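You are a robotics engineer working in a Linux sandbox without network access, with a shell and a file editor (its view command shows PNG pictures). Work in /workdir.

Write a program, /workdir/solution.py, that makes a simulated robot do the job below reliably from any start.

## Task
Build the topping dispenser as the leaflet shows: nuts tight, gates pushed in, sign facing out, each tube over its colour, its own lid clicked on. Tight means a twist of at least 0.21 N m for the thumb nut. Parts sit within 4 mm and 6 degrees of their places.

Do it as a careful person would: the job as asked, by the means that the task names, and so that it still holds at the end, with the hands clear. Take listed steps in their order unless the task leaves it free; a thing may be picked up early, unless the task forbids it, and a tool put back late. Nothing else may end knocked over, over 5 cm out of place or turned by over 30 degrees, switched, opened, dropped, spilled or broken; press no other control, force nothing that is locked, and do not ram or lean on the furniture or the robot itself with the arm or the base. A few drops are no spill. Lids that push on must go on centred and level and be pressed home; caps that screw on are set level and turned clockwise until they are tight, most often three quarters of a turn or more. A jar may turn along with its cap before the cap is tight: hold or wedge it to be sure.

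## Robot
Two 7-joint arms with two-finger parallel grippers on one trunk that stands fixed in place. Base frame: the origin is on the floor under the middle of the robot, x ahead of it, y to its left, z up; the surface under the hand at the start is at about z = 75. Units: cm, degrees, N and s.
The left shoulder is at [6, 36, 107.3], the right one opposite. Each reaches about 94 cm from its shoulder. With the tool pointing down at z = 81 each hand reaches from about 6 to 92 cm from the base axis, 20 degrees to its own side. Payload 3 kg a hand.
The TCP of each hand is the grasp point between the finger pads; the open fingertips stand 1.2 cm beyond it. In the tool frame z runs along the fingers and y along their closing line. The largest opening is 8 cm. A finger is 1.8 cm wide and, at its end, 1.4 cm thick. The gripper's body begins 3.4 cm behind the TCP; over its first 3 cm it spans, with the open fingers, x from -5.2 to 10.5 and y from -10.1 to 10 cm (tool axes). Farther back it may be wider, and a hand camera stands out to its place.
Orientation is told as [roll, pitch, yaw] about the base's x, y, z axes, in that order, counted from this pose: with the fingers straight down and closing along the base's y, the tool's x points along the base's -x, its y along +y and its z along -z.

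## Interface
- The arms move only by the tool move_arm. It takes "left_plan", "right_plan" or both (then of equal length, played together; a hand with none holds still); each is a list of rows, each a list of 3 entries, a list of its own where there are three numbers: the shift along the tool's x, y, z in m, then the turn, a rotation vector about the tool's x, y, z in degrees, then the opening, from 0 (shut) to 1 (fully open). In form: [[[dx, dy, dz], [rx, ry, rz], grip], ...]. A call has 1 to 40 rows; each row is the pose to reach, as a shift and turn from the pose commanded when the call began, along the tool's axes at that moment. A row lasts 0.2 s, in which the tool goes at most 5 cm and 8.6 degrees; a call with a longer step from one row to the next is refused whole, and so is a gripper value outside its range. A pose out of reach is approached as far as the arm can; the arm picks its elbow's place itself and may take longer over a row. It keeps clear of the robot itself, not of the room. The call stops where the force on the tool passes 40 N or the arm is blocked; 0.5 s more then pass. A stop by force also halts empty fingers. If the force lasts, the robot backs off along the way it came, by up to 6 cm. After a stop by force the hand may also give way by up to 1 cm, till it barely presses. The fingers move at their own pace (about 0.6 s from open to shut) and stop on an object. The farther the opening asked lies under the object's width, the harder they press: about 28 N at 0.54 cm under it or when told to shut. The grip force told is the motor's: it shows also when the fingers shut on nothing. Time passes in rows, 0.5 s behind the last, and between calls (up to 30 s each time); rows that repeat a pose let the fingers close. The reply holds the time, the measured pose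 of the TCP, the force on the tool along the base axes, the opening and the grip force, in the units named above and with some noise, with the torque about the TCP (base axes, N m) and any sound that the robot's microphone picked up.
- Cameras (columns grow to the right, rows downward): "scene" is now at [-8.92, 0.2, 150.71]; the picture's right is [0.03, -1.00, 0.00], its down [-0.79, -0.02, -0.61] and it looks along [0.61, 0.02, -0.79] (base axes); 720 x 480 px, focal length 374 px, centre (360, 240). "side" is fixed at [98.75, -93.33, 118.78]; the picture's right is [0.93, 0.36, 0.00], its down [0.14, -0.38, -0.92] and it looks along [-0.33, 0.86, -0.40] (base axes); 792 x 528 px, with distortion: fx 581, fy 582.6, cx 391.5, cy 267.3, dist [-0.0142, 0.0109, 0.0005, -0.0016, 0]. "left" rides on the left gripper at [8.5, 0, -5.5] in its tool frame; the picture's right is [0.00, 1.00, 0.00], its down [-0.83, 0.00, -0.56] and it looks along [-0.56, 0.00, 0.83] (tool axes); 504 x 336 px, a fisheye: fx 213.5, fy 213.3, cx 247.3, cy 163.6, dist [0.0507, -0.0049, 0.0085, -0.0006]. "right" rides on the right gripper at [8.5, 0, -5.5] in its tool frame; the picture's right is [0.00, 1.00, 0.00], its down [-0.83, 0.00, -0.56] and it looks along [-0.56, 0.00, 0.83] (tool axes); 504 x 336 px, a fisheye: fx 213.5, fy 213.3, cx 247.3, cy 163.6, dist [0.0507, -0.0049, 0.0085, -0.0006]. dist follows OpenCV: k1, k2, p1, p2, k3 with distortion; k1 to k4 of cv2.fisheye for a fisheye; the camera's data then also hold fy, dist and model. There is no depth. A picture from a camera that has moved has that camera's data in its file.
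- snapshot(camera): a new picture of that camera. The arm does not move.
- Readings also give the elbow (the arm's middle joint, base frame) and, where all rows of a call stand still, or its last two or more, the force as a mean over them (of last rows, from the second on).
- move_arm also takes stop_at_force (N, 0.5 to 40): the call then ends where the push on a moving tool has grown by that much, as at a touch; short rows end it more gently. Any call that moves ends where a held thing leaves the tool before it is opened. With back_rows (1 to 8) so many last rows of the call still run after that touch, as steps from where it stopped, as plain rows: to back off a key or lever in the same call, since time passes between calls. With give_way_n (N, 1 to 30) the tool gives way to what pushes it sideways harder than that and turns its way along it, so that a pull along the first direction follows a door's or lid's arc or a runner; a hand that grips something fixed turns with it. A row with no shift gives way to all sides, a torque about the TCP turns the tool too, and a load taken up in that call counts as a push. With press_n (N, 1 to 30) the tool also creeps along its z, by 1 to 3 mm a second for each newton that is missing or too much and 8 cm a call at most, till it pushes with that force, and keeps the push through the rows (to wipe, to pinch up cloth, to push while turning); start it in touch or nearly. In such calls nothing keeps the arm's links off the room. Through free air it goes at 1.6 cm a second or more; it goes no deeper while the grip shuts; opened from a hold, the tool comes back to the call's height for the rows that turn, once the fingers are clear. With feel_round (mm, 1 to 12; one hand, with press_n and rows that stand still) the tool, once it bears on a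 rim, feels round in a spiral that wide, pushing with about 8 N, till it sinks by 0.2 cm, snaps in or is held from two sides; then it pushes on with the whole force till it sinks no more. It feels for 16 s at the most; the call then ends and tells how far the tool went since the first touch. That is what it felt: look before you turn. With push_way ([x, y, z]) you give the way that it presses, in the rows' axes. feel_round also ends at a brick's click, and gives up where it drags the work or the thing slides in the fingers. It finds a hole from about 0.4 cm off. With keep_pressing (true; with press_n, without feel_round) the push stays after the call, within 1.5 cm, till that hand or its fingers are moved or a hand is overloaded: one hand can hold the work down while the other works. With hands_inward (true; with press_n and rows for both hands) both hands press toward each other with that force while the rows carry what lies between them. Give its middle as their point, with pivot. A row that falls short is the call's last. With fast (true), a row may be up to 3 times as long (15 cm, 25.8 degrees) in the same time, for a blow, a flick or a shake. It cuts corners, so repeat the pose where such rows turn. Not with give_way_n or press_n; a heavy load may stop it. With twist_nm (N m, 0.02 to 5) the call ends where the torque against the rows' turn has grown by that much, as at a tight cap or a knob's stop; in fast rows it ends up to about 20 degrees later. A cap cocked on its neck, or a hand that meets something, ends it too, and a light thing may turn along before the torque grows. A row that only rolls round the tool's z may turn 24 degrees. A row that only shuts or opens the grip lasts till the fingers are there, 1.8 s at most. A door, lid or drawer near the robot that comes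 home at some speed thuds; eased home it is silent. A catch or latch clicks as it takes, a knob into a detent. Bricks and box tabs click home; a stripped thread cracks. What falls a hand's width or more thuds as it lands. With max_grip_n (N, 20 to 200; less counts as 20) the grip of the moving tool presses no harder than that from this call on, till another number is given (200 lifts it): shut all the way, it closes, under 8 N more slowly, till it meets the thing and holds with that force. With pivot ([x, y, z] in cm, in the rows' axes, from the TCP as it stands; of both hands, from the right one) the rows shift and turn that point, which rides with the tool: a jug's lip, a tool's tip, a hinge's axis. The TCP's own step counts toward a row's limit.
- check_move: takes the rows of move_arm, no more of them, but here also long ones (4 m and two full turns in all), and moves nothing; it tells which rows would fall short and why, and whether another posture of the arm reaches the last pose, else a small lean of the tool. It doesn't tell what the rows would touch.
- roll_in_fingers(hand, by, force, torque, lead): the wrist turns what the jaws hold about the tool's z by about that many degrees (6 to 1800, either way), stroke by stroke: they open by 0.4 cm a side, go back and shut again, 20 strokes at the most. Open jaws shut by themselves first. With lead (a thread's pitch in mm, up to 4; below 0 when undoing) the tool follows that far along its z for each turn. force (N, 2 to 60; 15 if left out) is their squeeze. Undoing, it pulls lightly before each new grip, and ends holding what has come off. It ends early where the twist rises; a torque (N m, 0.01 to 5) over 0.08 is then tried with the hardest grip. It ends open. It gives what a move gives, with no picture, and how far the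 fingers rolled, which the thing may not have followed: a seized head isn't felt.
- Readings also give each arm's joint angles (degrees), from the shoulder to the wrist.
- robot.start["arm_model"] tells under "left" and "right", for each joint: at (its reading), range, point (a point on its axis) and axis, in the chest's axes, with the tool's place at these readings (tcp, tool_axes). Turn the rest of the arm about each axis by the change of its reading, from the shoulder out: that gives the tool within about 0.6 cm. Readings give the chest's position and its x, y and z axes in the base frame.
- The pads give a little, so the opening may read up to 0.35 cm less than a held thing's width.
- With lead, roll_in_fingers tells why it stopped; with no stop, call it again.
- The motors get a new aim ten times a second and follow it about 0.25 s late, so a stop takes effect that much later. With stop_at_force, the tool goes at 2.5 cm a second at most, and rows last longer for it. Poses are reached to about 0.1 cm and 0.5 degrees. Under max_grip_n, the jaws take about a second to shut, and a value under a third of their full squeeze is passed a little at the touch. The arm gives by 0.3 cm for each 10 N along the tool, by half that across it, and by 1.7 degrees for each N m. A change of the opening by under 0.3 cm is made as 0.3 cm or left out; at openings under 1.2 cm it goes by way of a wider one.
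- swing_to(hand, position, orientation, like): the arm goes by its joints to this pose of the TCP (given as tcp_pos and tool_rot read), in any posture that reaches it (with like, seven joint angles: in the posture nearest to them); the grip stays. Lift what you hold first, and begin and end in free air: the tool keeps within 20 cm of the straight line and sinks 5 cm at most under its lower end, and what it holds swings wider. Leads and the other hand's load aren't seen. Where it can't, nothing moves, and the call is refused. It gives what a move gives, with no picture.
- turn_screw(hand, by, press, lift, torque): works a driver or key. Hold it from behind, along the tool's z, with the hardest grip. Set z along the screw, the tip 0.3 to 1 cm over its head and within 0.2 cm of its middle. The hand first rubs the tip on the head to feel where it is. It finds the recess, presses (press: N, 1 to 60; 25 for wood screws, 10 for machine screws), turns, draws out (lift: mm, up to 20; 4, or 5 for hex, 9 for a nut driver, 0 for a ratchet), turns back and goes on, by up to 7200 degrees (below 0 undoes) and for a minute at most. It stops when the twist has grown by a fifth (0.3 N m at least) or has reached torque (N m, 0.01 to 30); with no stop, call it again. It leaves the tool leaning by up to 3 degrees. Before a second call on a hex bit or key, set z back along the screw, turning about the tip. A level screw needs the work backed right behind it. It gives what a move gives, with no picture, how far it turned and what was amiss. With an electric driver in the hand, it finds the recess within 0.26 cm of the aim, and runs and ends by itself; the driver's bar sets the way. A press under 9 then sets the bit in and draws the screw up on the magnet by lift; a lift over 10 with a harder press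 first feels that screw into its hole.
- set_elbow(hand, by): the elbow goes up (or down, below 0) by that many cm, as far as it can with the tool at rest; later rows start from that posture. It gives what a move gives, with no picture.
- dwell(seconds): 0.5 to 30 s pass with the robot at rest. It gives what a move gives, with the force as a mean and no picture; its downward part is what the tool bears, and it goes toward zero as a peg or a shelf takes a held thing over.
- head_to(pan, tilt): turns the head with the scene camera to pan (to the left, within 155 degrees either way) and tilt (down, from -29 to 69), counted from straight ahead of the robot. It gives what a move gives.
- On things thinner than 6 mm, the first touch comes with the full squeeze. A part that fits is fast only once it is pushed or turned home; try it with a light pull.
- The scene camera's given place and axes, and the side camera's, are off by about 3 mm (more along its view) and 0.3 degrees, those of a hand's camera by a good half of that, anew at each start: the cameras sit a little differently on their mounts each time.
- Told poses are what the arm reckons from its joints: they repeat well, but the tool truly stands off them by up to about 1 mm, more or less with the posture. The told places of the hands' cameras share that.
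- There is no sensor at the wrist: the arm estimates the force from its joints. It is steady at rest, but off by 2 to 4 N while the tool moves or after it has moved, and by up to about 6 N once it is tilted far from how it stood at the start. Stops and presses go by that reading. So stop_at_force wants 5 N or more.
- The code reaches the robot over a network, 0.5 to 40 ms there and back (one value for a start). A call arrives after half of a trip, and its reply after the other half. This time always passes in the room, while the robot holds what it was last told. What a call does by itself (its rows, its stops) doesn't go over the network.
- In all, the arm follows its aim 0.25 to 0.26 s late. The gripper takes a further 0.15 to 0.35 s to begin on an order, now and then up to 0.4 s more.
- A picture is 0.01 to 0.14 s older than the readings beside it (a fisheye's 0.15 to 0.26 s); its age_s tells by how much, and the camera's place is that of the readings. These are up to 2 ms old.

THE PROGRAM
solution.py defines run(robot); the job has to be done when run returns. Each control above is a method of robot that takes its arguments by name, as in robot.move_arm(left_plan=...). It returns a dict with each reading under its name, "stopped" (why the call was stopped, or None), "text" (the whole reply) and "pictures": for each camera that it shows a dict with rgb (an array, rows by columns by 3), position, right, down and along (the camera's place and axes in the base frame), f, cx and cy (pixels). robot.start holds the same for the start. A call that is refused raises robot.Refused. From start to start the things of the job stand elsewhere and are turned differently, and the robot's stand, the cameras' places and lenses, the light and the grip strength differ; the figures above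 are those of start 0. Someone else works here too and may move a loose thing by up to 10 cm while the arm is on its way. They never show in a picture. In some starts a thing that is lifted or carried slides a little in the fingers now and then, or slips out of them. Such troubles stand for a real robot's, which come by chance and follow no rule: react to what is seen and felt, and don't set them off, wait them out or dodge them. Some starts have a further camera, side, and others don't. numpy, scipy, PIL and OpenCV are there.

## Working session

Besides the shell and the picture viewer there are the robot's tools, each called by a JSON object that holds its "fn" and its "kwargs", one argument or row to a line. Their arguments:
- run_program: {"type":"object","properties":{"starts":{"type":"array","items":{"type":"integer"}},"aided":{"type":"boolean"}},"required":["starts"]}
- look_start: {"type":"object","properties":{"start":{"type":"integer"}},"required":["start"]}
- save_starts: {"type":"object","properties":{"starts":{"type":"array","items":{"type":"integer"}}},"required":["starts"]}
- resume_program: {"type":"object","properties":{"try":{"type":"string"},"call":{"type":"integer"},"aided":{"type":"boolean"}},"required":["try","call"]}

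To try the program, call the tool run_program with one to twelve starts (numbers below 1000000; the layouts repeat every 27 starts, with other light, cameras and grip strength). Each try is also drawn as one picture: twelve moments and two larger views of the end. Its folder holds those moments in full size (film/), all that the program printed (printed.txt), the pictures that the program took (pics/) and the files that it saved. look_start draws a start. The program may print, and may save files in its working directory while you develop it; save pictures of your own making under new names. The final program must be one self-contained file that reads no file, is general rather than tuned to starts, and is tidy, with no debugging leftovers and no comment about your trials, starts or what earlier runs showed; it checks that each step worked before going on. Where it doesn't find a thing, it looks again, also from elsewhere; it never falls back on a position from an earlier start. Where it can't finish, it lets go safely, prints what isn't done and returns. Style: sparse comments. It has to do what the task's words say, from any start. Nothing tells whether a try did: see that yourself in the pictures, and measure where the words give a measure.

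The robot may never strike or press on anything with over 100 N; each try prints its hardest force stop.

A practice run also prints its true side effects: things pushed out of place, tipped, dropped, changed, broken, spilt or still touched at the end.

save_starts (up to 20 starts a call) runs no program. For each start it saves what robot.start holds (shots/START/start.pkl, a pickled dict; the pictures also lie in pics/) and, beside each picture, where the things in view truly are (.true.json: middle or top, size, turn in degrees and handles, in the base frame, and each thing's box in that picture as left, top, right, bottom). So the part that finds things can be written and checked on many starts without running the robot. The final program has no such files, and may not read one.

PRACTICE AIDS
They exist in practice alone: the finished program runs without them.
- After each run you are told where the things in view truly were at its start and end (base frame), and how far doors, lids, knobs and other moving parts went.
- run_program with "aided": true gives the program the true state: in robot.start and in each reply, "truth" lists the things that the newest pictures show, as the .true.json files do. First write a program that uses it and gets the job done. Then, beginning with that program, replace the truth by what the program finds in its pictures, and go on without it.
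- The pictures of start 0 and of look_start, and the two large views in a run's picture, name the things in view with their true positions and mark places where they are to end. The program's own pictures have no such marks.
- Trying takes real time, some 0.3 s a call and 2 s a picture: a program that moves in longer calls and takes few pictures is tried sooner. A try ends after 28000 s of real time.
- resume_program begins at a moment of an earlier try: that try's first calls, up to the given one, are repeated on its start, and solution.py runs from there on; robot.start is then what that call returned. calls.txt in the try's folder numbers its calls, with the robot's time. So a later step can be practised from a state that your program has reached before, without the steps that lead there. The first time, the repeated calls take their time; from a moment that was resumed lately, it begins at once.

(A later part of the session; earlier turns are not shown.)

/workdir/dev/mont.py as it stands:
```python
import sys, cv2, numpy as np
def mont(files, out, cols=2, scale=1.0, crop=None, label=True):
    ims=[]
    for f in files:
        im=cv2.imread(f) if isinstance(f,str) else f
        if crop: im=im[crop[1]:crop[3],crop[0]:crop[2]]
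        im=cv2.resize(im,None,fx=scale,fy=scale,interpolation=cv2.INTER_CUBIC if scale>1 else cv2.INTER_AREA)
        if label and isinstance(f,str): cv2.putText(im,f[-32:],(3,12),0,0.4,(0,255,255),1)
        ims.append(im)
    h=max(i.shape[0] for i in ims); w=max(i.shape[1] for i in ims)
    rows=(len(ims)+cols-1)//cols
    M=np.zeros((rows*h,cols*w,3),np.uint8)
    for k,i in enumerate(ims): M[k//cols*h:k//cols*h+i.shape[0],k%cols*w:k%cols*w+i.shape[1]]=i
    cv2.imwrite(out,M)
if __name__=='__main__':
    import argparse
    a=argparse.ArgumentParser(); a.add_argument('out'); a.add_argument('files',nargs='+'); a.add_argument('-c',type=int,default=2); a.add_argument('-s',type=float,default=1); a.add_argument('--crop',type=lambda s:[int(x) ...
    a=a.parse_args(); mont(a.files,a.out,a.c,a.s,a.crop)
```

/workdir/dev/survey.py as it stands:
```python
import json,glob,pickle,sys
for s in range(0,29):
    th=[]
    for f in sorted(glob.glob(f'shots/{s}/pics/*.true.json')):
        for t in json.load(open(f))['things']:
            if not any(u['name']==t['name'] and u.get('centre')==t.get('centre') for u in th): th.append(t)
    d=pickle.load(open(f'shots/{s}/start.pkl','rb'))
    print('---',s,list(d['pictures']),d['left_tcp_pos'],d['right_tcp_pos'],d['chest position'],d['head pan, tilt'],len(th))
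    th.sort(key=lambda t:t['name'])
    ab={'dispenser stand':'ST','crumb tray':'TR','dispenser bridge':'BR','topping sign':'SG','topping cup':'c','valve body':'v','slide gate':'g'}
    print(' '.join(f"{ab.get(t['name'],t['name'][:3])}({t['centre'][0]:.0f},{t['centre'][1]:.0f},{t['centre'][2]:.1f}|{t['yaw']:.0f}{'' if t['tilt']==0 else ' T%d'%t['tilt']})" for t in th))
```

```bash
cd /workdir && cat src/50_arm.py dev/lib.py dev/d1.py
```

```text
# ---------------------------------------------------------------- arms

FINGERS_DOWN = np.diag([-1.0, 1.0, -1.0, 1.0])
UPPER_ARM, FOREARM, FOREARM_KINK = 32.66, 39.28, np.radians(12.1)
WRIST_OFFSET, FLANGE_TO_TCP = 8.8, 21.0
FULLY_OPEN = 8.0


def pointing_down(position, yaw=0.0, pitch=0.0, roll=0.0):
    return shift(*position) @ turn(z=yaw) @ turn(y=pitch) @ turn(x=roll) @ FINGERS_DOWN


def lean_of(tool):
    return 180 - tilt_of(tool)


def balls(points, radius):
    return np.column_stack([points, np.full(len(points), radius)])


@lru_cache(maxsize=None)
def hand_balls(gap):
    """The hand and the last link as balls (x, y, z, radius) in the tool frame."""
    body = [Box(span(2.2), span(10), (-5, -3.5)), Box(span(2.9), span(10), (-10.5, -5.5)),
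            Box((-5.1, -3), span(1.5), (-7.7, -4.1)), Box((7.5, 10.4), span(1.4), (-8, -4.7)),
            Box((3, 8), span(1), (-10, -7.5))]
    parts = [balls(solid.skin(1.0), 0.3) for solid in body]
    for side in SIDES:
        for thickness, z in ((1.4, (-0.9, 1.2)), (1.9, (-1.9, -1.3)), (2.5, (-3.4, -2.2))):
            parts.append(balls(Box(span(0.9), (side * gap / 2, side * (gap / 2 + thickness)), z).skin(0.5), 0))
    parts += [balls([(0, 0, z) for z in (-13, -17, -21, -25)], 5), balls(circle(0, 0, -12.3, 7, 2)[:, :3], 2.2)]
    return np.vstack(parts)


class Hand:
    """One arm: its readings, what it holds and where it can go."""

    def __init__(self, rig, name):
        self.rig, self.name = rig, name
        self.side = 1 if name == "left" else -1
        self.shoulder = np.array(rig.reply["chest position"]) + (6, 36 * self.side, 0)
        self.rest = pointing_down((46, 37 * self.side, 112))
        self.opening = FULLY_OPEN
        picture, told = rig.reply["pictures"][name], np.eye(4)
        told[:3] = np.column_stack([picture[key] for key in ("right", "down", "along", "position")])
        self.mount = inverse(self.pose) @ told
        self.grey = self.load = self.hold = None

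    def reading(self, key):
        return np.array(self.rig.reply[f"{self.name}_{key}"], float)

    @property
    def pose(self):
        roll, pitch, yaw = self.reading("tool_rot")
        return pointing_down(self.reading("tcp_pos"), yaw, pitch, roll)

    @property
    def gap(self):
        return float(self.reading("finger_gap"))

    def posture(self, pose):
        """The joint angles with the elbow up, the slack to their limits, the elbow and the wrist."""
        along = pose[:3, 2]
        flange = pose[:3, 3] - FLANGE_TO_TCP * along
        crank = unit((flange - self.shoulder) * (1, 1, 0))
        for _ in range(3):
            offset = flange - WRIST_OFFSET * crank - self.shoulder
            reach, out = np.linalg.norm(offset), unit(offset * (1, 1, 0))
            corner = np.arccos(np.clip((FOREARM ** 2 + reach ** 2 - UPPER_ARM ** 2) / (2 * FOREARM * reach), -1, 1))
            dip = corner - np.arcsin(offset[2] / reach)
            bend = np.arctan2(-along[2], along @ out) - dip - FOREARM_KINK
            slope = dip + FOREARM_KINK + min(bend - 0.2, 0)
            forearm = np.cos(slope) * out - np.sin(slope) * UP
            crank = unit(forearm - along * (forearm @ along))
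        wrist = self.shoulder + offset
        elbow = wrist + FOREARM * (np.sin(dip) * UP - np.cos(dip) * out)
        left = np.array([-out[1], out[0], 0])
        lift = np.degrees(np.arctan2((elbow - self.shoulder) @ out, elbow[2] - self.shoulder[2])) - 14.6
        twist = np.degrees(np.arctan2(along @ left, -along @ (np.sin(slope) * out + np.cos(slope) * UP)))
        roll = np.degrees(np.arctan2(-crank @ pose[:3, 1], -crank @ pose[:3, 0]))
        joints = [-self.side * np.degrees(np.arctan2(out[1], out[0])), lift, 0, 90 + np.degrees(slope) - lift,
                  -self.side * twist, np.degrees(np.arccos(forearm @ along)), wrapped(self.side * roll + 45) - 45]
        slack = min(71.7 - reach, reach - 23.5, (np.degrees(bend) - 10) / 3, (80 - abs(twist)) / 5,
                    (140 - joints[5]) / 3, (154 - abs(joints[6] + 45)) / 4)
        return joints, slack, elbow, wrist

    def slack(self, pose):
        return self.posture(pose)[1]

    def balls(self, pose, gap):
        _, _, elbow, wrist = self.posture(pose)
        inward = self.side * unit(np.cross(wrist - self.shoulder, UP))
        line = np.linspace(wrist, elbow, 9)
        hand = hand_balls(round(gap, 1)).copy()
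        hand[:, :3] = apply(pose, hand[:, :3])
        return np.vstack([hand, balls(line, 6.8), balls(line[:5] + 7.5 * inward, 5.8)])


class Rig:
    """The robot: its plain moves, its pictures and its ways round the things on the bench."""

    def __init__(self, robot):
        self.robot, self.reply = robot, dict(robot.start)
        self.hands = [Hand(self, "left"), Hand(self, "right")]
        self.bench = None

    def other(self, hand):
        return self.hands[hand is self.hands[0]]

    def call(self, control, **arguments):
        try:
            reply = getattr(self.robot, control)(**arguments)
        except self.robot.Refused as refusal:
            raise Trouble(f"{control} was refused: {refusal}") from None
        self.reply.update(reply)
        for hand in self.hands:
            if hand.load:
                hand.load.pose = hand.pose @ hand.hold
        return reply

    def plans(self, paths):
        length, plans = max(map(len, paths.values())), {}
        for hand, path in paths.items():
            back = inverse(hand.pose)
            steps = [back @ path[min(k, len(path) - 1)] for k in range(length)]
            plans[f"{hand.name}_plan"] = [[(step[:3, 3] / 100).tolist(), rotvec(step).tolist(),
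                                           float(np.clip(hand.opening / FULLY_OPEN, 0, 1))] for step in steps]
        return plans

    def play(self, paths, **options):
        """Runs the hands along their paths. Tells whether a touch that was asked for has ended the move."""
        for first in range(0, max(map(len, paths.values())), 40):
            part = {hand: path[first:first + 40] or [hand.pose] for hand, path in paths.items()}
            reply = self.call("move_arm", **self.plans(part), **options)
            stopped = reply["stopped"]
            if "out of reach" in reply["text"]:
                raise Trouble("a pose was out of reach")
            if stopped and (not options or "left the tool" in stopped):
                raise Trouble(f"a move was stopped: {stopped}")
            if stopped:
                return True
        return False

    def move(self, hand, goal, step=2.5, **options):
        return self.play({hand: between(hand.pose, goal, step, 7)}, **options)

    def settle_at(self, hand, goal):
        """Moves to a pose and corrects what the arm falls short of it."""
        for _ in range(3):
            self.move(hand, goal)
            distance, angle = apart(hand.pose, goal)
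            if distance < 0.04 and angle < 0.2:
                break

    def set_jaws(self, hand, opening):
        hand.opening = min(opening, FULLY_OPEN)
        self.play({hand: [hand.pose] * 3})

    def look(self, hand):
        picture = self.call("snapshot", camera=hand.name)["pictures"][hand.name]
        view = View(picture, hand.pose, hand.mount, hand.gap, hand.grey)
        view.carried = [(hand.load.kind.shape, hand.load.pose)] if hand.load else []
        return view

    def rooms(self, hand, pose, gap, cargo=None, ignored=(), things=None):
        """The arm's distances, up to 3 cm, from the table and from each thing. Those of the fingers count threefold.

        Cargo is the held thing's points in the tool frame.
        """
        own = hand.balls(pose, gap)
        rooms = [3, 6 * ((own[:, 2] - own[:, 3]).min() - TABLE_Z)]
        if cargo is not None:
            own = np.vstack([own, balls(apply(pose, cargo), 0.01)])
        for thing in [self.bench.wall, *(self.bench.things if things is None else things)]:
            if thing not in ignored:
                offsets = own[:, :3] - thing.centre
                near = own[np.einsum("ij,ij->i", offsets, offsets) < (thing.kind.shape.radius + own[:, 3] + 3) ** 2]
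                if len(near):
                    rooms.append(((thing.distance(near[:, :3]) - near[:, 3]) * np.where(near[:, 3], 1, 3)).min())
        return np.array(rooms)

    def arms_apart(self, poses):
        first, second = [np.vstack([own[:-40:20] + (0, 0, 0, 1.5), own[-40:]])
                         for own in (hand.balls(pose, FULLY_OPEN) for hand, pose in poses.items())]
        return (np.linalg.norm(first[:, None, :3] - second[:, :3], axis=2) - first[:, 3:] - second[:, 3]).min()

    def route(self, hand, start, goal, gap, cargo=None):
        """A way up, across and down that keeps clear of everything, or None."""
        other, ignored = self.other(hand), [hand.load]

        def room(pose):
            return min(*self.rooms(hand, pose, gap, cargo, ignored), self.arms_apart({hand: pose, other: other.pose}))

        hanging = 1.5 if cargo is None else np.linalg.norm(cargo, axis=1).max().clip(1.5, 9)
        lowest = max(start[2, 3], goal[2, 3], TABLE_Z + 12 + hanging)
        for height, detour, long_way in itertools.product(lowest + np.array([0, 5, 10, 16, 22]), (0, 1), (0, 1)):
            ends = [raised(pose, height - pose[2, 3]) for pose in (start, goal)]
            across = between(*ends, 2.8 if detour else 3.8, 7.5, long_way)
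            if detour:
                bulge = (*hand.shoulder[:2] * 0.6 + (56, 0), height) - across[len(across) // 2][:3, 3]
                across += [across[-1]] * int(np.linalg.norm(bulge) * 2 - len(across))
                across = [shift(*bulge * np.sin(np.pi * k / len(across))) @ pose for k, pose in enumerate(across, 1)]
            up, down = between(start, ends[0], 3.5, 7), between(ends[1], goal, 3, 7)
            least_slack = min(0, hand.slack(start) - 0.2, hand.slack(goal) - 0.2)
            if all(hand.slack(pose) > least_slack for pose in up + across + down):
                needs = [(across, min(1.5, *map(room, ends))), (up, min(0.5, room(start))), (down, min(0.5, room(goal)))]
                if all(room(pose) > need - 0.3 for poses, need in needs for pose in poses):
                    return up + across + down
        return None

    def travel(self, hand, goal):
        cargo = apply(hand.hold, thinned(hand.load.kind.shape.skin, 300)) if hand.load else None
        path = self.route(hand, hand.pose, goal, max(hand.gap, hand.opening), cargo)
        if path is None:
            raise Trouble(f"the {hand.name} hand has no free way")
        self.play({hand: path})

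    def park(self, hand):
        if max(apart(hand.pose, hand.rest)) > 3:
            self.travel(hand, hand.rest)
        for control, arguments in (("set_elbow", {"by": 15}),
                                   ("swing_to", {"position": hand.rest[:3, 3].tolist(), "orientation": [0, 0, 0],
                                                 "like": [float(angle) for angle in hand.posture(hand.rest)[0]]})):
            if np.abs(hand.reading("joint angles") - hand.posture(hand.pose)[0]).max() > 15:
                self.call(control, hand=hand.name, **arguments)

    def make_ready(self, hand):
        """Gets the other arm out of the way, and straightens this one if its elbow has wandered."""
        self.park(self.other(hand))
        if abs(hand.reading("joint angles")[2]) > 35:
            self.park(hand)
import sys,glob,json,time; sys.path.insert(0,'/workdir/dev')
from cam import load
from mont import mont
for _f in sorted(glob.glob('/workdir/src/[0-9]*.py')): exec(compile(open(_f).read(),_f,'exec'))
np.set_printoptions(suppress=True,linewidth=170,precision=2)
NAMES={'dispenser stand':STAND,'crumb tray':TRAY,'dispenser bridge':BRIDGE,'topping sign':SIGN,'topping cup':CUP,'valve body':VALVE,'slide gate':GATE,'chocolate chip tube':TUBE,'sprinkle tube':TUBE,'pistachio tube':TUBE}
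def truth(s):
    th=[]
    for f in sorted(glob.glob(f'/workdir/shots/{s}/pics/*.true.json')):
        for t in json.load(open(f))['things']:
            if not any(u['name']==t['name'] and u.get('centre')==t.get('centre') for u in th): th.append(t)
    return th
MOUNT=shift(8.5,0,-5.5)@turn(y=-34.2)@turn(z=90)
def fview(f,gap=8.):
    p=load(f); told=np.eye(4); told[:3]=np.column_stack([p[k] for k in("right","down","along","position")])
    m=shift(*([-.11,-.03,.03] if 'left' in f else [.04,.02,.06]))@MOUNT
    v=View(p,told@inverse(m),m,gap); v.name=f; return v
def sviews(s):
    vs=[fview(f) for f in sorted(glob.glob(f'/workdir/runs/008_start{s}/pics/*t.png')) if '000_' not in f]
    for h in('left','right'):
        own=[v for v in vs if h in v.name]; align_with_fingertips(own); g=np.median([v.grey for v in own],0)
        for v in own: v.grey=g
    return vs
SS=(0,1,2,4,5,9,12,14,18,21,23,26)
def overlay(v,things,s=2,box=None,gamma=.8):
    im=cv2.resize(np.clip(255*(v.rgb[...,::-1]/255)**gamma,0,255).astype('u1'),None,fx=s,fy=s,interpolation=cv2.INTER_CUBIC)
    for t in things:
        m=Matches(v,t.kind.shape,t.pose,4,[(u.kind.shape,u.pose) for u in things if u is not t])
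        tr=m.pull(np.zeros(len(m.pixels)),1)[1]/m.weight
        for p,w in zip(m.pixels,tr): cv2.circle(im,tuple(np.round((p+.5)*s-.5).astype(int).tolist()),1 if s>1 else 0,(0,255,0) if w>.4 else (0,0,255),-1)
    return im if box is None else im[box[1]*s:box[3]*s,box[0]*s:box[2]*s]
exec(open('dev/lib.py').read())
import pickle
cv2.setNumThreads(1)
for s in map(int,sys.argv[1:]):
    t0=time.time(); vs=sviews(s); T=truth(s); b=Bench(vs)
    def d(t):
        c=t.centre; hit=[u for u in T if NAMES[u['name']] is t.kind and np.hypot(*(c[:2]-u['centre'][:2]))<1.2]
        if hit: E.append(c[:2]-hit[0]['centre'][:2])
        return '' if t.score>.42 and (hit or t.kind not in NAMES.values()) else f"{t.kind.name[:4]}{100*t.score:.0f}"+('*' if hit else f"({c[0]:.0f},{c[1]:.0f})")+('T%d'%tilt_of(t.pose) if tilt_of(t.pose)>1 else '')+' '
    cl=[b.clutter(b.table.pose@turn(z=y)@shift(y=60),vs) for y in(0,180)]
    F=b.search(LARGE+SMALL,vs,b.things); E=[]
    print(s,np.array(cl)*100,len(F),''.join(map(d,F)),np.mean(E,0),np.abs(E).max(0),'%.0fs'%(time.time()-t0))
    for h in('left','right'):
        own=[v for v in vs if h in v.name]; calibrate(own,F); print('   ',difference(np.eye(4),inverse(MOUNT)@inverse(own[0].tool)@own[0].pose),end='')
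    F=[examine(t.kind,t.pose,vs,[u for u in F+b.things if u is not t]) for t in F]; E=[]; list(map(d,F)); print(np.mean(E,0),np.abs(E).max(0),'%.0fs'%(time.time()-t0))
```

```bash
cd /workdir && python dev/survey.py | cut -c1-260 | head -60; cat solution.py | head -60; cat dev/mont.py; cat dev/cam.py
```

```text
--- 0 ['scene', 'right', 'left', 'side'] [58.6, 18.63, 99.85] [58.85, -30.78, 102.2] [-0.0, -0.01, 107.29] [1.6, 52.3] 16
cho(50,47,79.6|102) TR(83,-37,75.8|-98) BR(50,-2,75.8|90) ST(71,-0,80.9|-179) pis(41,37,79.6|-9) g(72,31,76.3|95) g(78,13,76.3|-102) g(81,34,76.3|-59) spr(66,16,79.6|-163) c(27,-28,76.6|-10) c(54,-49,76.6|108) c(83,-15,76.6|-126) SG(60,-32,76.9|109) v(66,28,77
--- 1 ['scene', 'right', 'left', 'side'] [50.3, 17.93, 103.85] [56.55, -33.41, 107.1] [0.01, -0.01, 107.29] [2.9, 48.6] 16
cho(64,62,79.6|114) TR(74,-23,75.8|87) BR(58,10,75.8|86) ST(81,12,80.9|29) pis(55,39,80.3|90) g(72,37,76.3|91) g(84,48,76.3|142) g(81,36,76.3|-86) spr(55,31,80.3|90) c(63,-40,76.6|-9) c(87,-10,76.6|-156) c(91,-19,76.6|-106) SG(62,-19,76.9|70) v(76,56,77.7|18) 
--- 2 ['scene', 'right', 'left', 'side'] [48.7, 19.12, 106.09] [46.27, -26.89, 103.8] [-0.01, 0.02, 107.31] [5.8, 50.1] 16
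cho(43,52,79.6|-75) TR(92,-24,75.8|122) BR(58,3,75.8|90) ST(69,-0,80.9|87) pis(56,54,79.6|82) g(80,27,76.3|-102) g(86,50,76.3|-169) g(84,20,76.3|-64) spr(90,35,79.6|-22) c(58,-42,76.6|-127) c(82,6,76.6|-176) c(43,-32,76.6|101) SG(74,-30,76.9|62) v(76,23,77.4|-
--- 3 ['scene', 'right', 'left', 'side'] [53.36, 13.39, 102.63] [54.95, -40.99, 106.38] [-0.0, 0.01, 107.3] [7.9, 51.0] 16
cho(46,54,79.6|-83) TR(74,-25,75.8|-96) BR(50,8,75.8|83) ST(75,8,80.9|48) pis(68,47,79.6|-106) g(70,37,76.3|116) g(40,47,76.3|-66) g(72,56,76.3|-27) spr(58,58,79.6|71) c(50,-39,76.6|88) c(34,-19,76.6|21) c(43,-22,76.6|-149) SG(62,-24,76.9|108) v(58,31,78.3|90)
--- 4 ['scene', 'right', 'left', 'side'] [50.84, 23.66, 107.36] [65.4, -18.93, 100.03] [0.0, -0.0, 107.29] [-7.2, 47.3] 16
cho(63,-66,79.6|19) TR(53,24,75.8|11) BR(81,-18,75.8|-92) ST(68,-18,80.9|-97) pis(91,-58,79.6|-17) g(46,-20,76.3|97) g(40,-24,76.3|-6) g(44,-33,76.3|4) spr(78,-40,80.3|-92) c(70,27,76.6|-10) c(43,1,76.6|-96) c(76,19,76.6|176) SG(68,10,76.9|-94) v(70,-39,78.3|-
--- 5 ['scene', 'right', 'left', 'side'] [40.54, 6.26, 107.93] [43.86, -35.77, 100.22] [-0.0, -0.0, 107.29] [3.9, 50.4] 16
cho(73,30,79.6|26) TR(77,-34,75.8|-61) BR(49,4,75.8|87) ST(84,-10,80.9|-9) pis(62,55,77.5|167 T90) g(63,16,76.3|-81) g(81,32,76.3|-6) g(46,52,76.3|82) spr(50,26,80.3|90) c(34,-36,76.6|26) c(56,-44,76.6|150) c(62,7,76.6|-176) SG(62,-29,76.9|110) v(71,9,77.7|-17
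--- 6 ['scene', 'right', 'left', 'side'] [66.18, 14.9, 107.29] [50.89, -25.86, 101.38] [0.0, 0.0, 107.31] [3.9, 50.2] 16
cho(57,54,79.6|79) TR(71,-25,75.8|90) BR(50,2,75.8|80) ST(67,8,80.9|92) pis(73,57,79.6|-131) g(40,42,76.3|134) g(77,43,76.3|97) g(82,51,76.3|-99) spr(49,30,80.3|88) c(40,-22,76.6|85) c(54,-26,76.6|148) c(80,-8,76.6|-154) SG(62,-26,76.9|95) v(68,35,77.7|-171) v
--- 7 ['scene', 'right', 'left', 'side'] [56.28, 15.24, 100.01] [60.88, -31.92, 101.64] [0.0, 0.02, 107.3] [-15.7, 49.8] 16
cho(88,-59,79.6|-13) TR(46,2,75.8|-118) BR(75,-23,75.8|-90) ST(63,-21,80.9|-88) pis(69,-75,79.6|-40) g(52,-75,76.3|-88) g(51,-29,76.3|-111) g(47,-59,76.3|-142) spr(44,-48,79.6|83) c(53,20,76.6|-110) c(75,1,76.6|148) c(50,-16,76.6|103) SG(64,8,76.9|-85) v(66,-4
--- 8 ['scene', 'right', 'left', 'side'] [48.92, 23.43, 105.1] [46.55, -26.15, 108.38] [-0.01, 0.02, 107.31] [6.8, 51.7] 16
cho(72,42,79.6|-63) TR(86,-24,75.8|-89) BR(50,8,75.8|86) ST(63,7,80.9|91) pis(70,52,79.6|166) g(86,3,76.3|-117) g(81,19,76.3|103) g(87,34,76.3|148) spr(54,33,80.3|89) c(47,-41,76.6|25) c(77,-2,76.6|-151) c(34,-13,76.6|115) SG(60,-21,76.9|62) v(34,47,77.7|122) 
--- 9 ['scene', 'right', 'left', 'side'] [58.25, 17.93, 105.87] [53.05, -29.95, 106.59] [-0.01, 0.0, 107.29] [-11.0, 49.3] 16
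cho(52,-76,79.6|-169) TR(45,5,75.8|165) BR(71,-24,75.8|-93) ST(57,-19,80.9|-90) pis(74,-72,79.6|-97) g(55,-53,76.3|-80) g(39,-34,76.3|-113) g(48,-63,76.3|153) spr(75,-46,80.3|-90) c(70,23,76.6|-87) c(76,30,76.6|176) c(43,-18,76.6|-82) SG(65,7,76.9|-89) v(41,-5
--- 10 ['scene', 'right', 'left', 'side'] [55.1, 14.96, 99.49] [45.08, -27.31, 105.24] [-0.0, -0.01, 107.3] [5.6, 50.5] 16
cho(50,61,79.6|16) TR(83,-14,75.8|-119) BR(50,8,75.8|90) ST(63,7,80.9|80) pis(70,34,79.6|-69) g(80,29,76.3|-125) g(38,47,76.3|-149) g(83,15,76.3|87) spr(50,31,80.3|90) c(60,-37,76.6|-138) c(55,-19,76.6|55) c(52,-28,76.6|173) SG(65,-23,76.9|98) v(73,48,77.7|-49
--- 11 ['scene', 'right', 'left', 'side'] [57.59, 14.05, 100.64] [59.31, -34.77, 107.0] [-0.0, -0.01, 107.29] [0.5, 47.7] 16
cho(57,42,80.3|86) TR(89,-34,75.8|-77) BR(55,3,75.8|90) ST(67,5,80.9|88) pis(42,38,79.6|130) g(88,26,76.3|73) g(81,51,76.3|153) g(49,48,76.3|-174) spr(56,26,80.3|86) c(42,-19,76.6|3) c(56,-37,76.6|-31) c(65,-16,76.6|90) SG(68,-28,76.9|117) v(79,3,77.7|-28) v(8
--- 12 ['scene', 'right', 'left', 'side'] [51.9, 22.01, 108.95] [51.05, -21.5, 105.22] [-0.01, 0.01, 107.29] [3.7, 50.9] 16
cho(78,60,79.6|-55) TR(80,-29,75.8|-117) BR(53,10,75.8|89) ST(65,8,80.9|90) pis(50,39,80.3|90) g(79,24,76.3|32) g(79,49,76.3|-89) g(66,46,76.3|168) spr(37,41,79.6|115) c(77,-10,76.6|22) c(46,-28,76.6|-70) c(31,-18,76.6|22) SG(56,-21,76.9|85) v(50,56,77.4|12 T5
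--- 13 ['scene', 'right', 'left', 'side'] [60.45, 23.37, 106.09] [52.3, -32.9, 109.6] [-0.01, 0.01, 107.3] [6.1, 51.4] 16
cho(64,30,79.6|81) TR(70,-24,75.8|97) BR(61,3,75.8|-179) ST(74,18,80.9|-178) pis(80,45,79.6|176) g(49,24,76.3|-68) g(49,60,76.3|48) g(70,50,76.3|99) spr(50,31,80.3|90) c(52,-40,76.6|66) c(45,-20,76.6|30) c(82,-9,76.6|-13) SG(60,-23,76.9|87) v(67,42,77.7|8) v(7
--- 14 ['scene', 'right', 'left', 'side'] [51.52, 13.11, 110.31] [52.43, -23.9, 101.83] [-0.01, 0.02, 107.29] [7.5, 50.1] 16
cho(51,48,80.3|93) TR(79,-20,75.8|163) BR(49,8,75.8|87) ST(84,10,80.9|155) pis(51,40,80.3|93) g(71,55,76.3|89) g(62,57,76.3|-124) g(82,46,76.3|112) spr(87,36,79.6|-12) c(48,-32,76.6|96) c(51,-44,76.6|96) c(48,-12,76.6|-21) SG(60,-24,76.9|84) v(77,39,77.7|126) 
--- 15 ['scene', 'right', 'left', 'side'] [65.02, 12.25, 100.98] [55.31, -42.8, 106.11] [0.0, 0.01, 107.28] [-1.2, 48.1] 16
cho(60,49,79.6|-18) TR(79,-38,75.8|-86) BR(52,-10,75.8|90) ST(81,-5,80.9|43) pis(79,33,79.6|-70) g(68,16,76.3|-88) g(37,31,76.3|122) g(37,42,76.3|-9) spr(65,25,79.6|-120) c(55,-37,76.6|4) c(50,-46,76.6|61) c(61,-4,76.6|-3) SG(64,-33,76.9|63) v(82,18,77.7|115) 
--- 16 ['scene', 'right', 'left', 'side'] [67.45, 17.01, 104.32] [48.84, -27.88, 108.31] [-0.01, -0.0, 107.29] [4.1, 51.5] 16
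cho(71,30,79.6|90) TR(83,-14,75.8|-7) BR(50,8,75.8|90) ST(61,7,80.9|87) pis(89,21,79.6|56) g(68,39,76.3|126) g(91,43,76.3|-149) g(80,51,76.3|-28) spr(51,30,80.3|93) c(79,-30,76.6|-176) c(31,-17,76.6|-118) c(44,-26,76.6|153) SG(61,-22,76.9|91) v(40,42,77.7|-135
--- 17 ['scene', 'right', 'left', 'side'] [62.68, 29.68, 109.8] [63.01, -26.44, 106.27] [-0.0, 0.0, 107.3] [2.8, 48.5] 16
cho(66,-54,79.6|-114) TR(43,35,75.8|69) BR(76,-2,75.8|-85) ST(62,-5,80.9|-95) pis(52,-27,79.6|25) g(50,-10,76.3|-171) g(42,-40,76.3|8) g(51,-46,76.3|103) spr(90,-41,79.6|146) c(50,17,76.6|-92) c(89,33,76.6|-176) c(46,1,76.6|58) SG(58,29,76.9|-117) v(34,-8,77.7
--- 18 ['scene', 'right', 'left', 'side'] [58.88, 14.64, 107.49] [55.04, -39.95, 103.28] [-0.01, 0.0, 107.29] [4.6, 50.2] 16
cho(50,48,80.3|90) TR(78,-21,75.8|-32) BR(51,10,75.8|95) ST(75,5,80.9|37) pis(41,50,79.6|86) g(86,52,76.3|69) g(77,40,76.3|-87) g(76,54,76.3|-177) spr(44,41,79.6|100) c(38,-36,76.6|131) c(48,-26,76.6|66) c(52,-12,76.6|7) SG(61,-26,76.9|100) v(75,28,77.7|-74) v
--- 19 ['scene', 'right', 'left', 'side'] [59.04, 17.75, 105.26] [57.46, -38.02, 109.31] [0.02, 0.01, 107.3] [7.9, 52.3] 16
cho(38,55,79.6|163) TR(82,-17,75.8|165) BR(47,8,75.8|92) ST(66,9,80.9|95) pis(50,39,80.3|90) g(83,27,76.3|-168) g(82,36,76.3|177) g(81,45,76.3|-170) spr(39,40,79.6|-120) c(54,-36,76.6|-153) c(46,-23,76.6|62) c(41,-14,76.6|133) SG(61,-19,76.9|95) v(63,62,77.7|1
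--- 20 ['scene', 'right', 'left', 'side'] [40.63, 5.83, 105.52] [45.67, -34.87, 109.3] [-0.01, 0.01, 107.3] [4.0, 51.2] 16
cho(48,59,79.6|-172) TR(86,-11,75.8|-5) BR(50,9,75.8|90) ST(62,6,80.9|86) pis(40,41,79.6|118) g(66,61,76.3|-81) g(83,34,76.3|165) g(70,41,76.3|-134) spr(50,31,80.3|90) c(51,-16,76.6|160) c(60,-45,76.6|173) c(32,-37,76.6|137) SG(64,-22,76.9|110) v(58,31,78.3|90
--- 21 ['scene', 'right', 'left', 'side'] [48.79, 26.39, 101.3] [57.13, -20.84, 109.67] [0.0, 0.0, 107.3] [9.5, 50.6] 16
cho(47,60,79.6|159) TR(80,-26,75.8|-83) BR(50,8,75.8|90) ST(65,8,80.9|90) pis(38,51,79.6|87) g(56,15,76.3|179) g(91,30,76.3|176) g(77,43,76.3|-116) spr(37,41,79.6|162) c(34,-20,76.6|138) c(53,-21,76.6|-11) c(88,6,76.6|-8) SG(65,-27,76.9|121) v(85,18,77.7|165) 
--- 22 ['scene', 'right', 'left', 'side'] [64.65, 11.23, 100.55] [51.74, -35.17, 104.81] [-0.01, 0.01, 107.29] [6.2, 49.4] 16
cho(73,30,79.6|-67) TR(89,-20,75.8|-101) BR(49,4,75.8|90) ST(73,4,80.9|-172) pis(48,60,79.6|-127) g(59,19,76.3|3) g(74,20,76.3|-35) g(72,59,76.3|40) spr(50,39,80.3|159 T1) c(55,-37,76.6|26) c(36,-22,76.6|-126) c(53,-24,76.6|7) SG(65,-16,76.9|114) v(76,39,77.7|
--- 23 ['scene', 'right', 'left', 'side'] [56.44, 13.72, 99.64] [49.26, -22.68, 103.27] [-0.0, 0.01, 107.3] [-13.5, 47.9] 16
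cho(80,-68,79.6|41) TR(48,14,75.8|99) BR(75,-22,75.8|-84) ST(62,-24,80.9|-89) pis(51,-71,79.6|165) g(41,-39,76.3|91) g(58,-72,76.3|-173) g(56,-61,76.3|125) spr(86,-54,79.6|38) c(48,-15,76.6|-81) c(87,2,76.6|-171) c(72,28,76.6|-2) SG(68,7,76.9|-97) v(60,-47,77.
--- 24 ['scene', 'right', 'left', 'side'] [54.59, 21.14, 101.94] [49.54, -26.7, 105.57] [-0.01, -0.01, 107.32] [3.0, 50.2] 16
cho(43,51,79.6|-177) TR(77,-17,75.8|144) BR(49,4,75.8|93) ST(74,9,80.9|143) pis(39,42,79.6|136) g(73,37,76.3|92) g(75,44,76.3|127) g(68,30,76.3|-69) spr(50,31,80.3|90) c(58,-39,76.6|101) c(40,-12,76.6|-73) c(48,-20,76.6|-51) SG(56,-23,76.9|105) v(66,53,77.7|-8
--- 25 ['scene', 'right', 'left', 'side'] [64.86, 13.5, 99.98] [43.94, -30.12, 100.69] [0.01, 0.0, 107.29] [-4.5, 50.7] 16
cho(74,38,79.6|-103) TR(77,-27,75.8|0) BR(50,-10,75.8|89) ST(82,-6,80.9|-32) pis(50,31,80.3|88) g(59,52,76.3|149) g(31,26,76.3|-124) g(83,28,76.3|177) spr(50,23,80.3|88) c(60,-4,76.6|-86) c(50,-35,76.6|-18) c(74,-37,76.6|-26) SG(59,-30,76.9|93) v(87,15,77.7|-4
--- 26 ['scene', 'right', 'left', 'side'] [64.06, 25.83, 103.87] [52.13, -25.64, 102.42] [0.0, 0.0, 107.31] [-3.0, 51.6] 16
cho(50,13,79.6|36) TR(82,-43,75.8|-74) BR(84,-8,75.8|99) ST(64,-3,80.9|88) pis(41,33,79.6|46) g(76,39,76.3|59) g(60,49,76.3|-159) g(69,30,76.3|-30) spr(31,36,79.6|-119) c(50,-36,76.6|85) c(49,4,76.6|81) c(50,-8,76.6|136) SG(66,-32,76.9|122) v(58,22,78.3|85) v(
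--- 27 ['scene', 'right', 'left', 'side'] [40.6, 6.09, 110.13] [54.93, -30.57, 99.66] [-0.0, -0.01, 107.3] [-1.0, 50.9] 16
cho(50,47,79.6|102) TR(83,-37,75.8|-98) BR(50,-2,75.8|90) ST(71,-0,80.9|-179) pis(41,37,79.6|-9) g(72,31,76.3|95) g(78,13,76.3|-102) g(81,34,76.3|-59) spr(67,16,79.6|-163) c(27,-28,76.6|-10) c(54,-49,76.6|108) c(83,-15,76.6|-126) SG(60,-32,76.9|108) v(66,28,77
--- 28 ['scene', 'right', 'left', 'side'] [63.36, 16.29, 102.79] [53.6, -32.95, 108.12] [0.0, -0.01, 107.31] [8.5, 49.5] 16
cho(64,62,79.6|114) TR(74,-23,75.8|87) BR(58,10,75.8|86) ST(81,12,80.9|29) pis(55,39,80.3|90) g(72,37,76.3|91) g(84,48,76.3|142) g(81,36,76.3|-86) spr(55,31,80.3|90) c(63,-40,76.6|-9) c(87,-10,76.6|-156) c(91,-19,76.6|-106) SG(62,-19,76.9|70) v(76,56,77.7|18) 
import numpy as np, cv2, pickle, time
from scipy.spatial.transform import Rotation as Rot
R0=np.diag([-1.,1,-1])
def rpy(r,p,y): return Rot.from_euler('xyz',[r,p,y],degrees=True).as_matrix()@R0
CAMP=np.array([8.5,0,-5.5]); a=np.radians(34.2)
CAMR=np.array([[0,1,0],[-np.cos(a),0,-np.sin(a)],[-np.sin(a),0,np.cos(a)]]).T
class B:
    def __init__(s,robot):
        s.r=robot; s.last=robot.start; s.g={h:min(1,robot.start[h+'_finger_gap']/8) if robot.start[h+'_grasp_force']<3 else 0 for h in('left','right')}; s.n=0
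    def pose(s,h): return np.array(s.last[h+'_tcp_pos']),rpy(*s.last[h+'_tool_rot'])
    def show(s,h,tag=''):
        l=s.last; print(tag,'t',l['clock'],l[h+'_tcp_pos'],l[h+'_tool_rot'],'F',l[h+'_contact_force'],'T',l[h+'_ft_torque'],'gap',l[h+'_finger_gap'],l[h+'_grasp_force'],'stop',l['stopped'],'pics',list(l.get('pictures',{})))
    def go(s,h,p=None,R=None,g=None,step=4.,hold=0,**kw):
        while True:
            p0,Ra=s.pose(h); p1=p0 if p is None else np.array(p,float); R1=Ra if R is None else R
            if g is not None: s.g[h]=g
            d=Ra.T@(p1-p0); w=Rot.from_matrix(Ra.T@R1).as_rotvec(degrees=True)
            n=max(1,int(np.ceil(max(np.linalg.norm(d)/step,np.linalg.norm(w)/8))))
            rows=[[(d*k/n/100).tolist(),(w*k/n).tolist(),s.g[h]] for k in range(1,min(n,40)+1)]
            rows=(rows+[rows[-1]]*hold)[:40]
            s.last=s.r.move_arm(**{h+'_plan':rows},**kw)
            if n<=40 or s.last['stopped']: break
        s.show(h); return s.last
    def camto(s,h,c,R,**kw): return s.go(h,np.array(c)-R@CAMP,R,**kw)
    def snap(s,c):
        r=s.r.snapshot(camera=c); return r['pictures'][c]
    def look(s,h,t,dist,yaw,view=30,pitch=0,step=4):
        R=Rot.from_euler('z',yaw,degrees=True).as_matrix()@rpy(0,-pitch,0)
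        v=np.radians(view); d=R@np.array([-np.sin(v),0,np.cos(v)])
        s.camto(h,np.array(t)-d*dist,R,hold=2,step=step); return s.snap(h)
    def up(s,h,z=98): p,R=s.pose(h); s.go(h,[p[0],p[1],z])
def Rz(a): return Rot.from_euler('z',a,degrees=True).as_matrix()
def both(b,pl,Rl,pr,Rr,gl=None,gr=None,step=4.,hold=2,**kw):
    dd=[]
    for h,p,R,g in(('left',pl,Rl,gl),('right',pr,Rr,gr)):
        p0,Ra=b.pose(h); p=p0 if p is None else np.array(p); R=Ra if R is None else R
        if g is not None:b.g[h]=g
        dd.append((Ra.T@(p-p0),Rot.from_matrix(Ra.T@R).as_rotvec(degrees=True),b.g[h]))
    n=max(1,max(int(np.ceil(max(np.linalg.norm(d)/step,np.linalg.norm(w)/8))) for d,w,g in dd))
    rows=[[[(d*min(k,n)/n/100).tolist(),(w*min(k,n)/n).tolist(),g] for k in range(1,n+1+hold)] for d,w,g in dd]
    b.last=b.r.move_arm(left_plan=rows[0],right_plan=rows[1],**kw); b.show('left','L'); b.show('right','R'); extra(b.last)
def extra(r):
    t=[l for l in r['text'].split('\n') if not l.startswith(('left_','right_','chest','head','clock','left joints','right joints'))]
    if t: print('   >>',t)
def run(robot):
    b=B(robot); b.show=lambda *a:None; f=open('log.txt','w')
    def go(p,r=(0,0,0),h='left'):
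        l=b.go(h,p,rpy(*r),step=3.5)
        print(h,list(p),list(r),l[h+'_tcp_pos'],l[h+'_tool_rot'],l[h+'_joint angles'],l[h+'_elbow'],l['stopped'],[x for x in l['text'].split('\n') if not x.startswith(('left_','right_','chest','head','clock'))],file=f,flush=True)
    go((45,-38,110),h='right'); go((50,30,105))
    go((34,20,100)); go((34,20,80)); go((34,20,80),(0,0,60)); go((34,20,80),(0,0,-90)); go((34,20,100),(0,0,-90)); go((60,10,105))
    go((27,28,100)); go((27,28,80)); go((27,28,80),(0,0,-90)); go((27,28,100),(0,0,-90)); go((60,10,105))
    go((32,45,100),(15,0,0)); go((32,45,82),(15,0,0)); go((32,45,100),(15,0,0)); go((60,10,105))
    go((32,45,100),(-15,0,90)); go((32,45,82),(-15,0,90)); go((32,45,100),(-15,0,90)); go((60,10,105))
    go((32,45,100),(-15,0,0)); go((32,45,82),(-15,0,0)); go((32,45,100),(-15,0,0)); go((60,10,105))
    go((32,30,100),(0,-25,0)); go((32,30,82),(0,-25,0)); go((32,30,100),(0,-25,0)); go((60,10,105))
    go((32,30,100),(0,25,0)); go((32,30,82),(0,25,0)); go((32,30,100),(0,25,0)); go((60,10,105))
    go((32,30,100),(40,0,0)); go((32,30,86),(40,0,0)); go((32,30,100),(40,0,0)); go((60,10,105))
    go((60,10,105),(0,0,-100));go((60,10,105),(0,0,-180)); go((65,10,97),(0,-23,-180)); go((50,-10,97),(0,-23,-180));go((60,10,105),(0,0,-100));go((60,10,105))
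import sys, cv2, numpy as np
def mont(files, out, cols=2, scale=1.0, crop=None, label=True):
    ims=[]
    for f in files:
        im=cv2.imread(f) if isinstance(f,str) else f
        if crop: im=im[crop[1]:crop[3],crop[0]:crop[2]]
        im=cv2.resize(im,None,fx=scale,fy=scale,interpolation=cv2.INTER_CUBIC if scale>1 else cv2.INTER_AREA)
        if label and isinstance(f,str): cv2.putText(im,f[-32:],(3,12),0,0.4,(0,255,255),1)
        ims.append(im)
    h=max(i.shape[0] for i in ims); w=max(i.shape[1] for i in ims)
    rows=(len(ims)+cols-1)//cols
    M=np.zeros((rows*h,cols*w,3),np.uint8)
    for k,i in enumerate(ims): M[k//cols*h:k//cols*h+i.shape[0],k%cols*w:k%cols*w+i.shape[1]]=i
    cv2.imwrite(out,M)
if __name__=='__main__':
    import argparse
    a=argparse.ArgumentParser(); a.add_argument('out'); a.add_argument('files',nargs='+'); a.add_argument('-c',type=int,default=2); a.add_argument('-s',type=float,default=1); a.add_argument('--crop',type=lambda s:[int(x) for x in s.split(',')])
    a=a.parse_args(); mont(a.files,a.out,a.c,a.s,a.crop)
import numpy as np, cv2, json
def load(f):
    f=f.replace('.png','').replace('.json','')
    p=json.load(open(f+'.json'))
    for k in('position','right','down','along'): p[k]=np.array(p[k])
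    p['rgb']=cv2.imread(f+'.png')[...,::-1].copy(); return p
def proj(p,P):
    P=np.asarray(P,float)-p['position']; x,y,z=P@p['right'],P@p['down'],P@p['along']
    fy=p.get('fy',p['f'])
    if p.get('model')=='fisheye':
        r=np.hypot(x,y)+1e-12; t=np.arctan2(r,z); k=p['dist']; td=t*(1+k[0]*t**2+k[1]*t**4+k[2]*t**6+k[3]*t**8)
        return np.stack([p['f']*td*x/r+p['cx'],fy*td*y/r+p['cy']],-1)
    x=x/z;y=y/z
    if p.get('model')=='radial':
        k1,k2,p1,p2,k3=p['dist']; r2=x*x+y*y; m=1+k1*r2+k2*r2**2+k3*r2**3
        x,y=x*m+2*p1*x*y+p2*(r2+2*x*x),y*m+p1*(r2+2*y*y)+2*p2*x*y
    return np.stack([p['f']*x+p['cx'],fy*y+p['cy']],-1)
def ray(p,uv):
    uv=np.asarray(uv,float); x=(uv[...,0]-p['cx'])/p['f']; y=(uv[...,1]-p['cy'])/p.get('fy',p['f'])
    if p.get('model')=='fisheye':
        td=np.hypot(x,y)+1e-12; t=td.copy(); k=p['dist']
        for _ in range(20): t=t-(t*(1+k[0]*t**2+k[1]*t**4+k[2]*t**6+k[3]*t**8)-td)/(1+3*k[0]*t**2+5*k[1]*t**4+7*k[2]*t**6+9*k[3]*t**8)
        d=np.stack([np.sin(t)*x/td,np.sin(t)*y/td,np.cos(t)],-1)
    else:
        d=np.stack([x,y,np.ones_like(x)],-1); d/=np.linalg.norm(d,axis=-1,keepdims=True)
    return d@np.array([p['right'],p['down'],p['along']])
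def onz(p,uv,z):
    d=ray(p,uv); return p['position']+d*((z-p['position'][2])/d[...,2])[...,None]
def plane(p,o,ex,ey,w,h,s):
    a,b=np.meshgrid(np.arange(-w/2,w/2,1/s),np.arange(h/2,-h/2,-1/s))
    uv=proj(p,np.array(o)+a[...,None]*np.array(ex)+b[...,None]*np.array(ey)).astype('f4')
    return cv2.remap(p['rgb'][...,::-1].copy(),uv[...,0],uv[...,1],cv2.INTER_CUBIC)
from scipy.spatial.transform import Rotation as Rot
def Rz(a): return Rot.from_euler('z',a,degrees=True).as_matrix()
def gridview(p,org,yaw,axis,at,a0,a1,b0,b1,s,gain=1.0,tick=1,R=None):
    """rectified view on a plane of a part frame; axis = the plane's normal"""
    R=Rz(yaw) if R is None else R; i,j={'z':(0,1),'y':(0,2),'x':(1,2)}[axis]; k=3-i-j
    o=np.array(org)+R[:,k]*at+R[:,i]*(a0+a1)/2+R[:,j]*(b0+b1)/2
    im=plane(p,o,R[:,i],R[:,j],a1-a0,b1-b0,s); im=np.clip(im*float(gain),0,255).astype('u1')
    for a in np.arange(np.ceil(a0/tick)*tick,a1,tick):
        for b in np.arange(np.ceil(b0/tick)*tick,b1,tick):
            cv2.circle(im,(int(round((a-a0)*s)),int(round((b1-b)*s))),1,(0,255,255),-1)
        cv2.putText(im,'%g'%a,(int((a-a0)*s)-4,10),0,0.35,(0,255,255))
    for b in np.arange(np.ceil(b0/tick)*tick,b1,tick): cv2.putText(im,'%g'%b,(0,int((b1-b)*s)+3),0,0.35,(0,255,255))
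    return im
```

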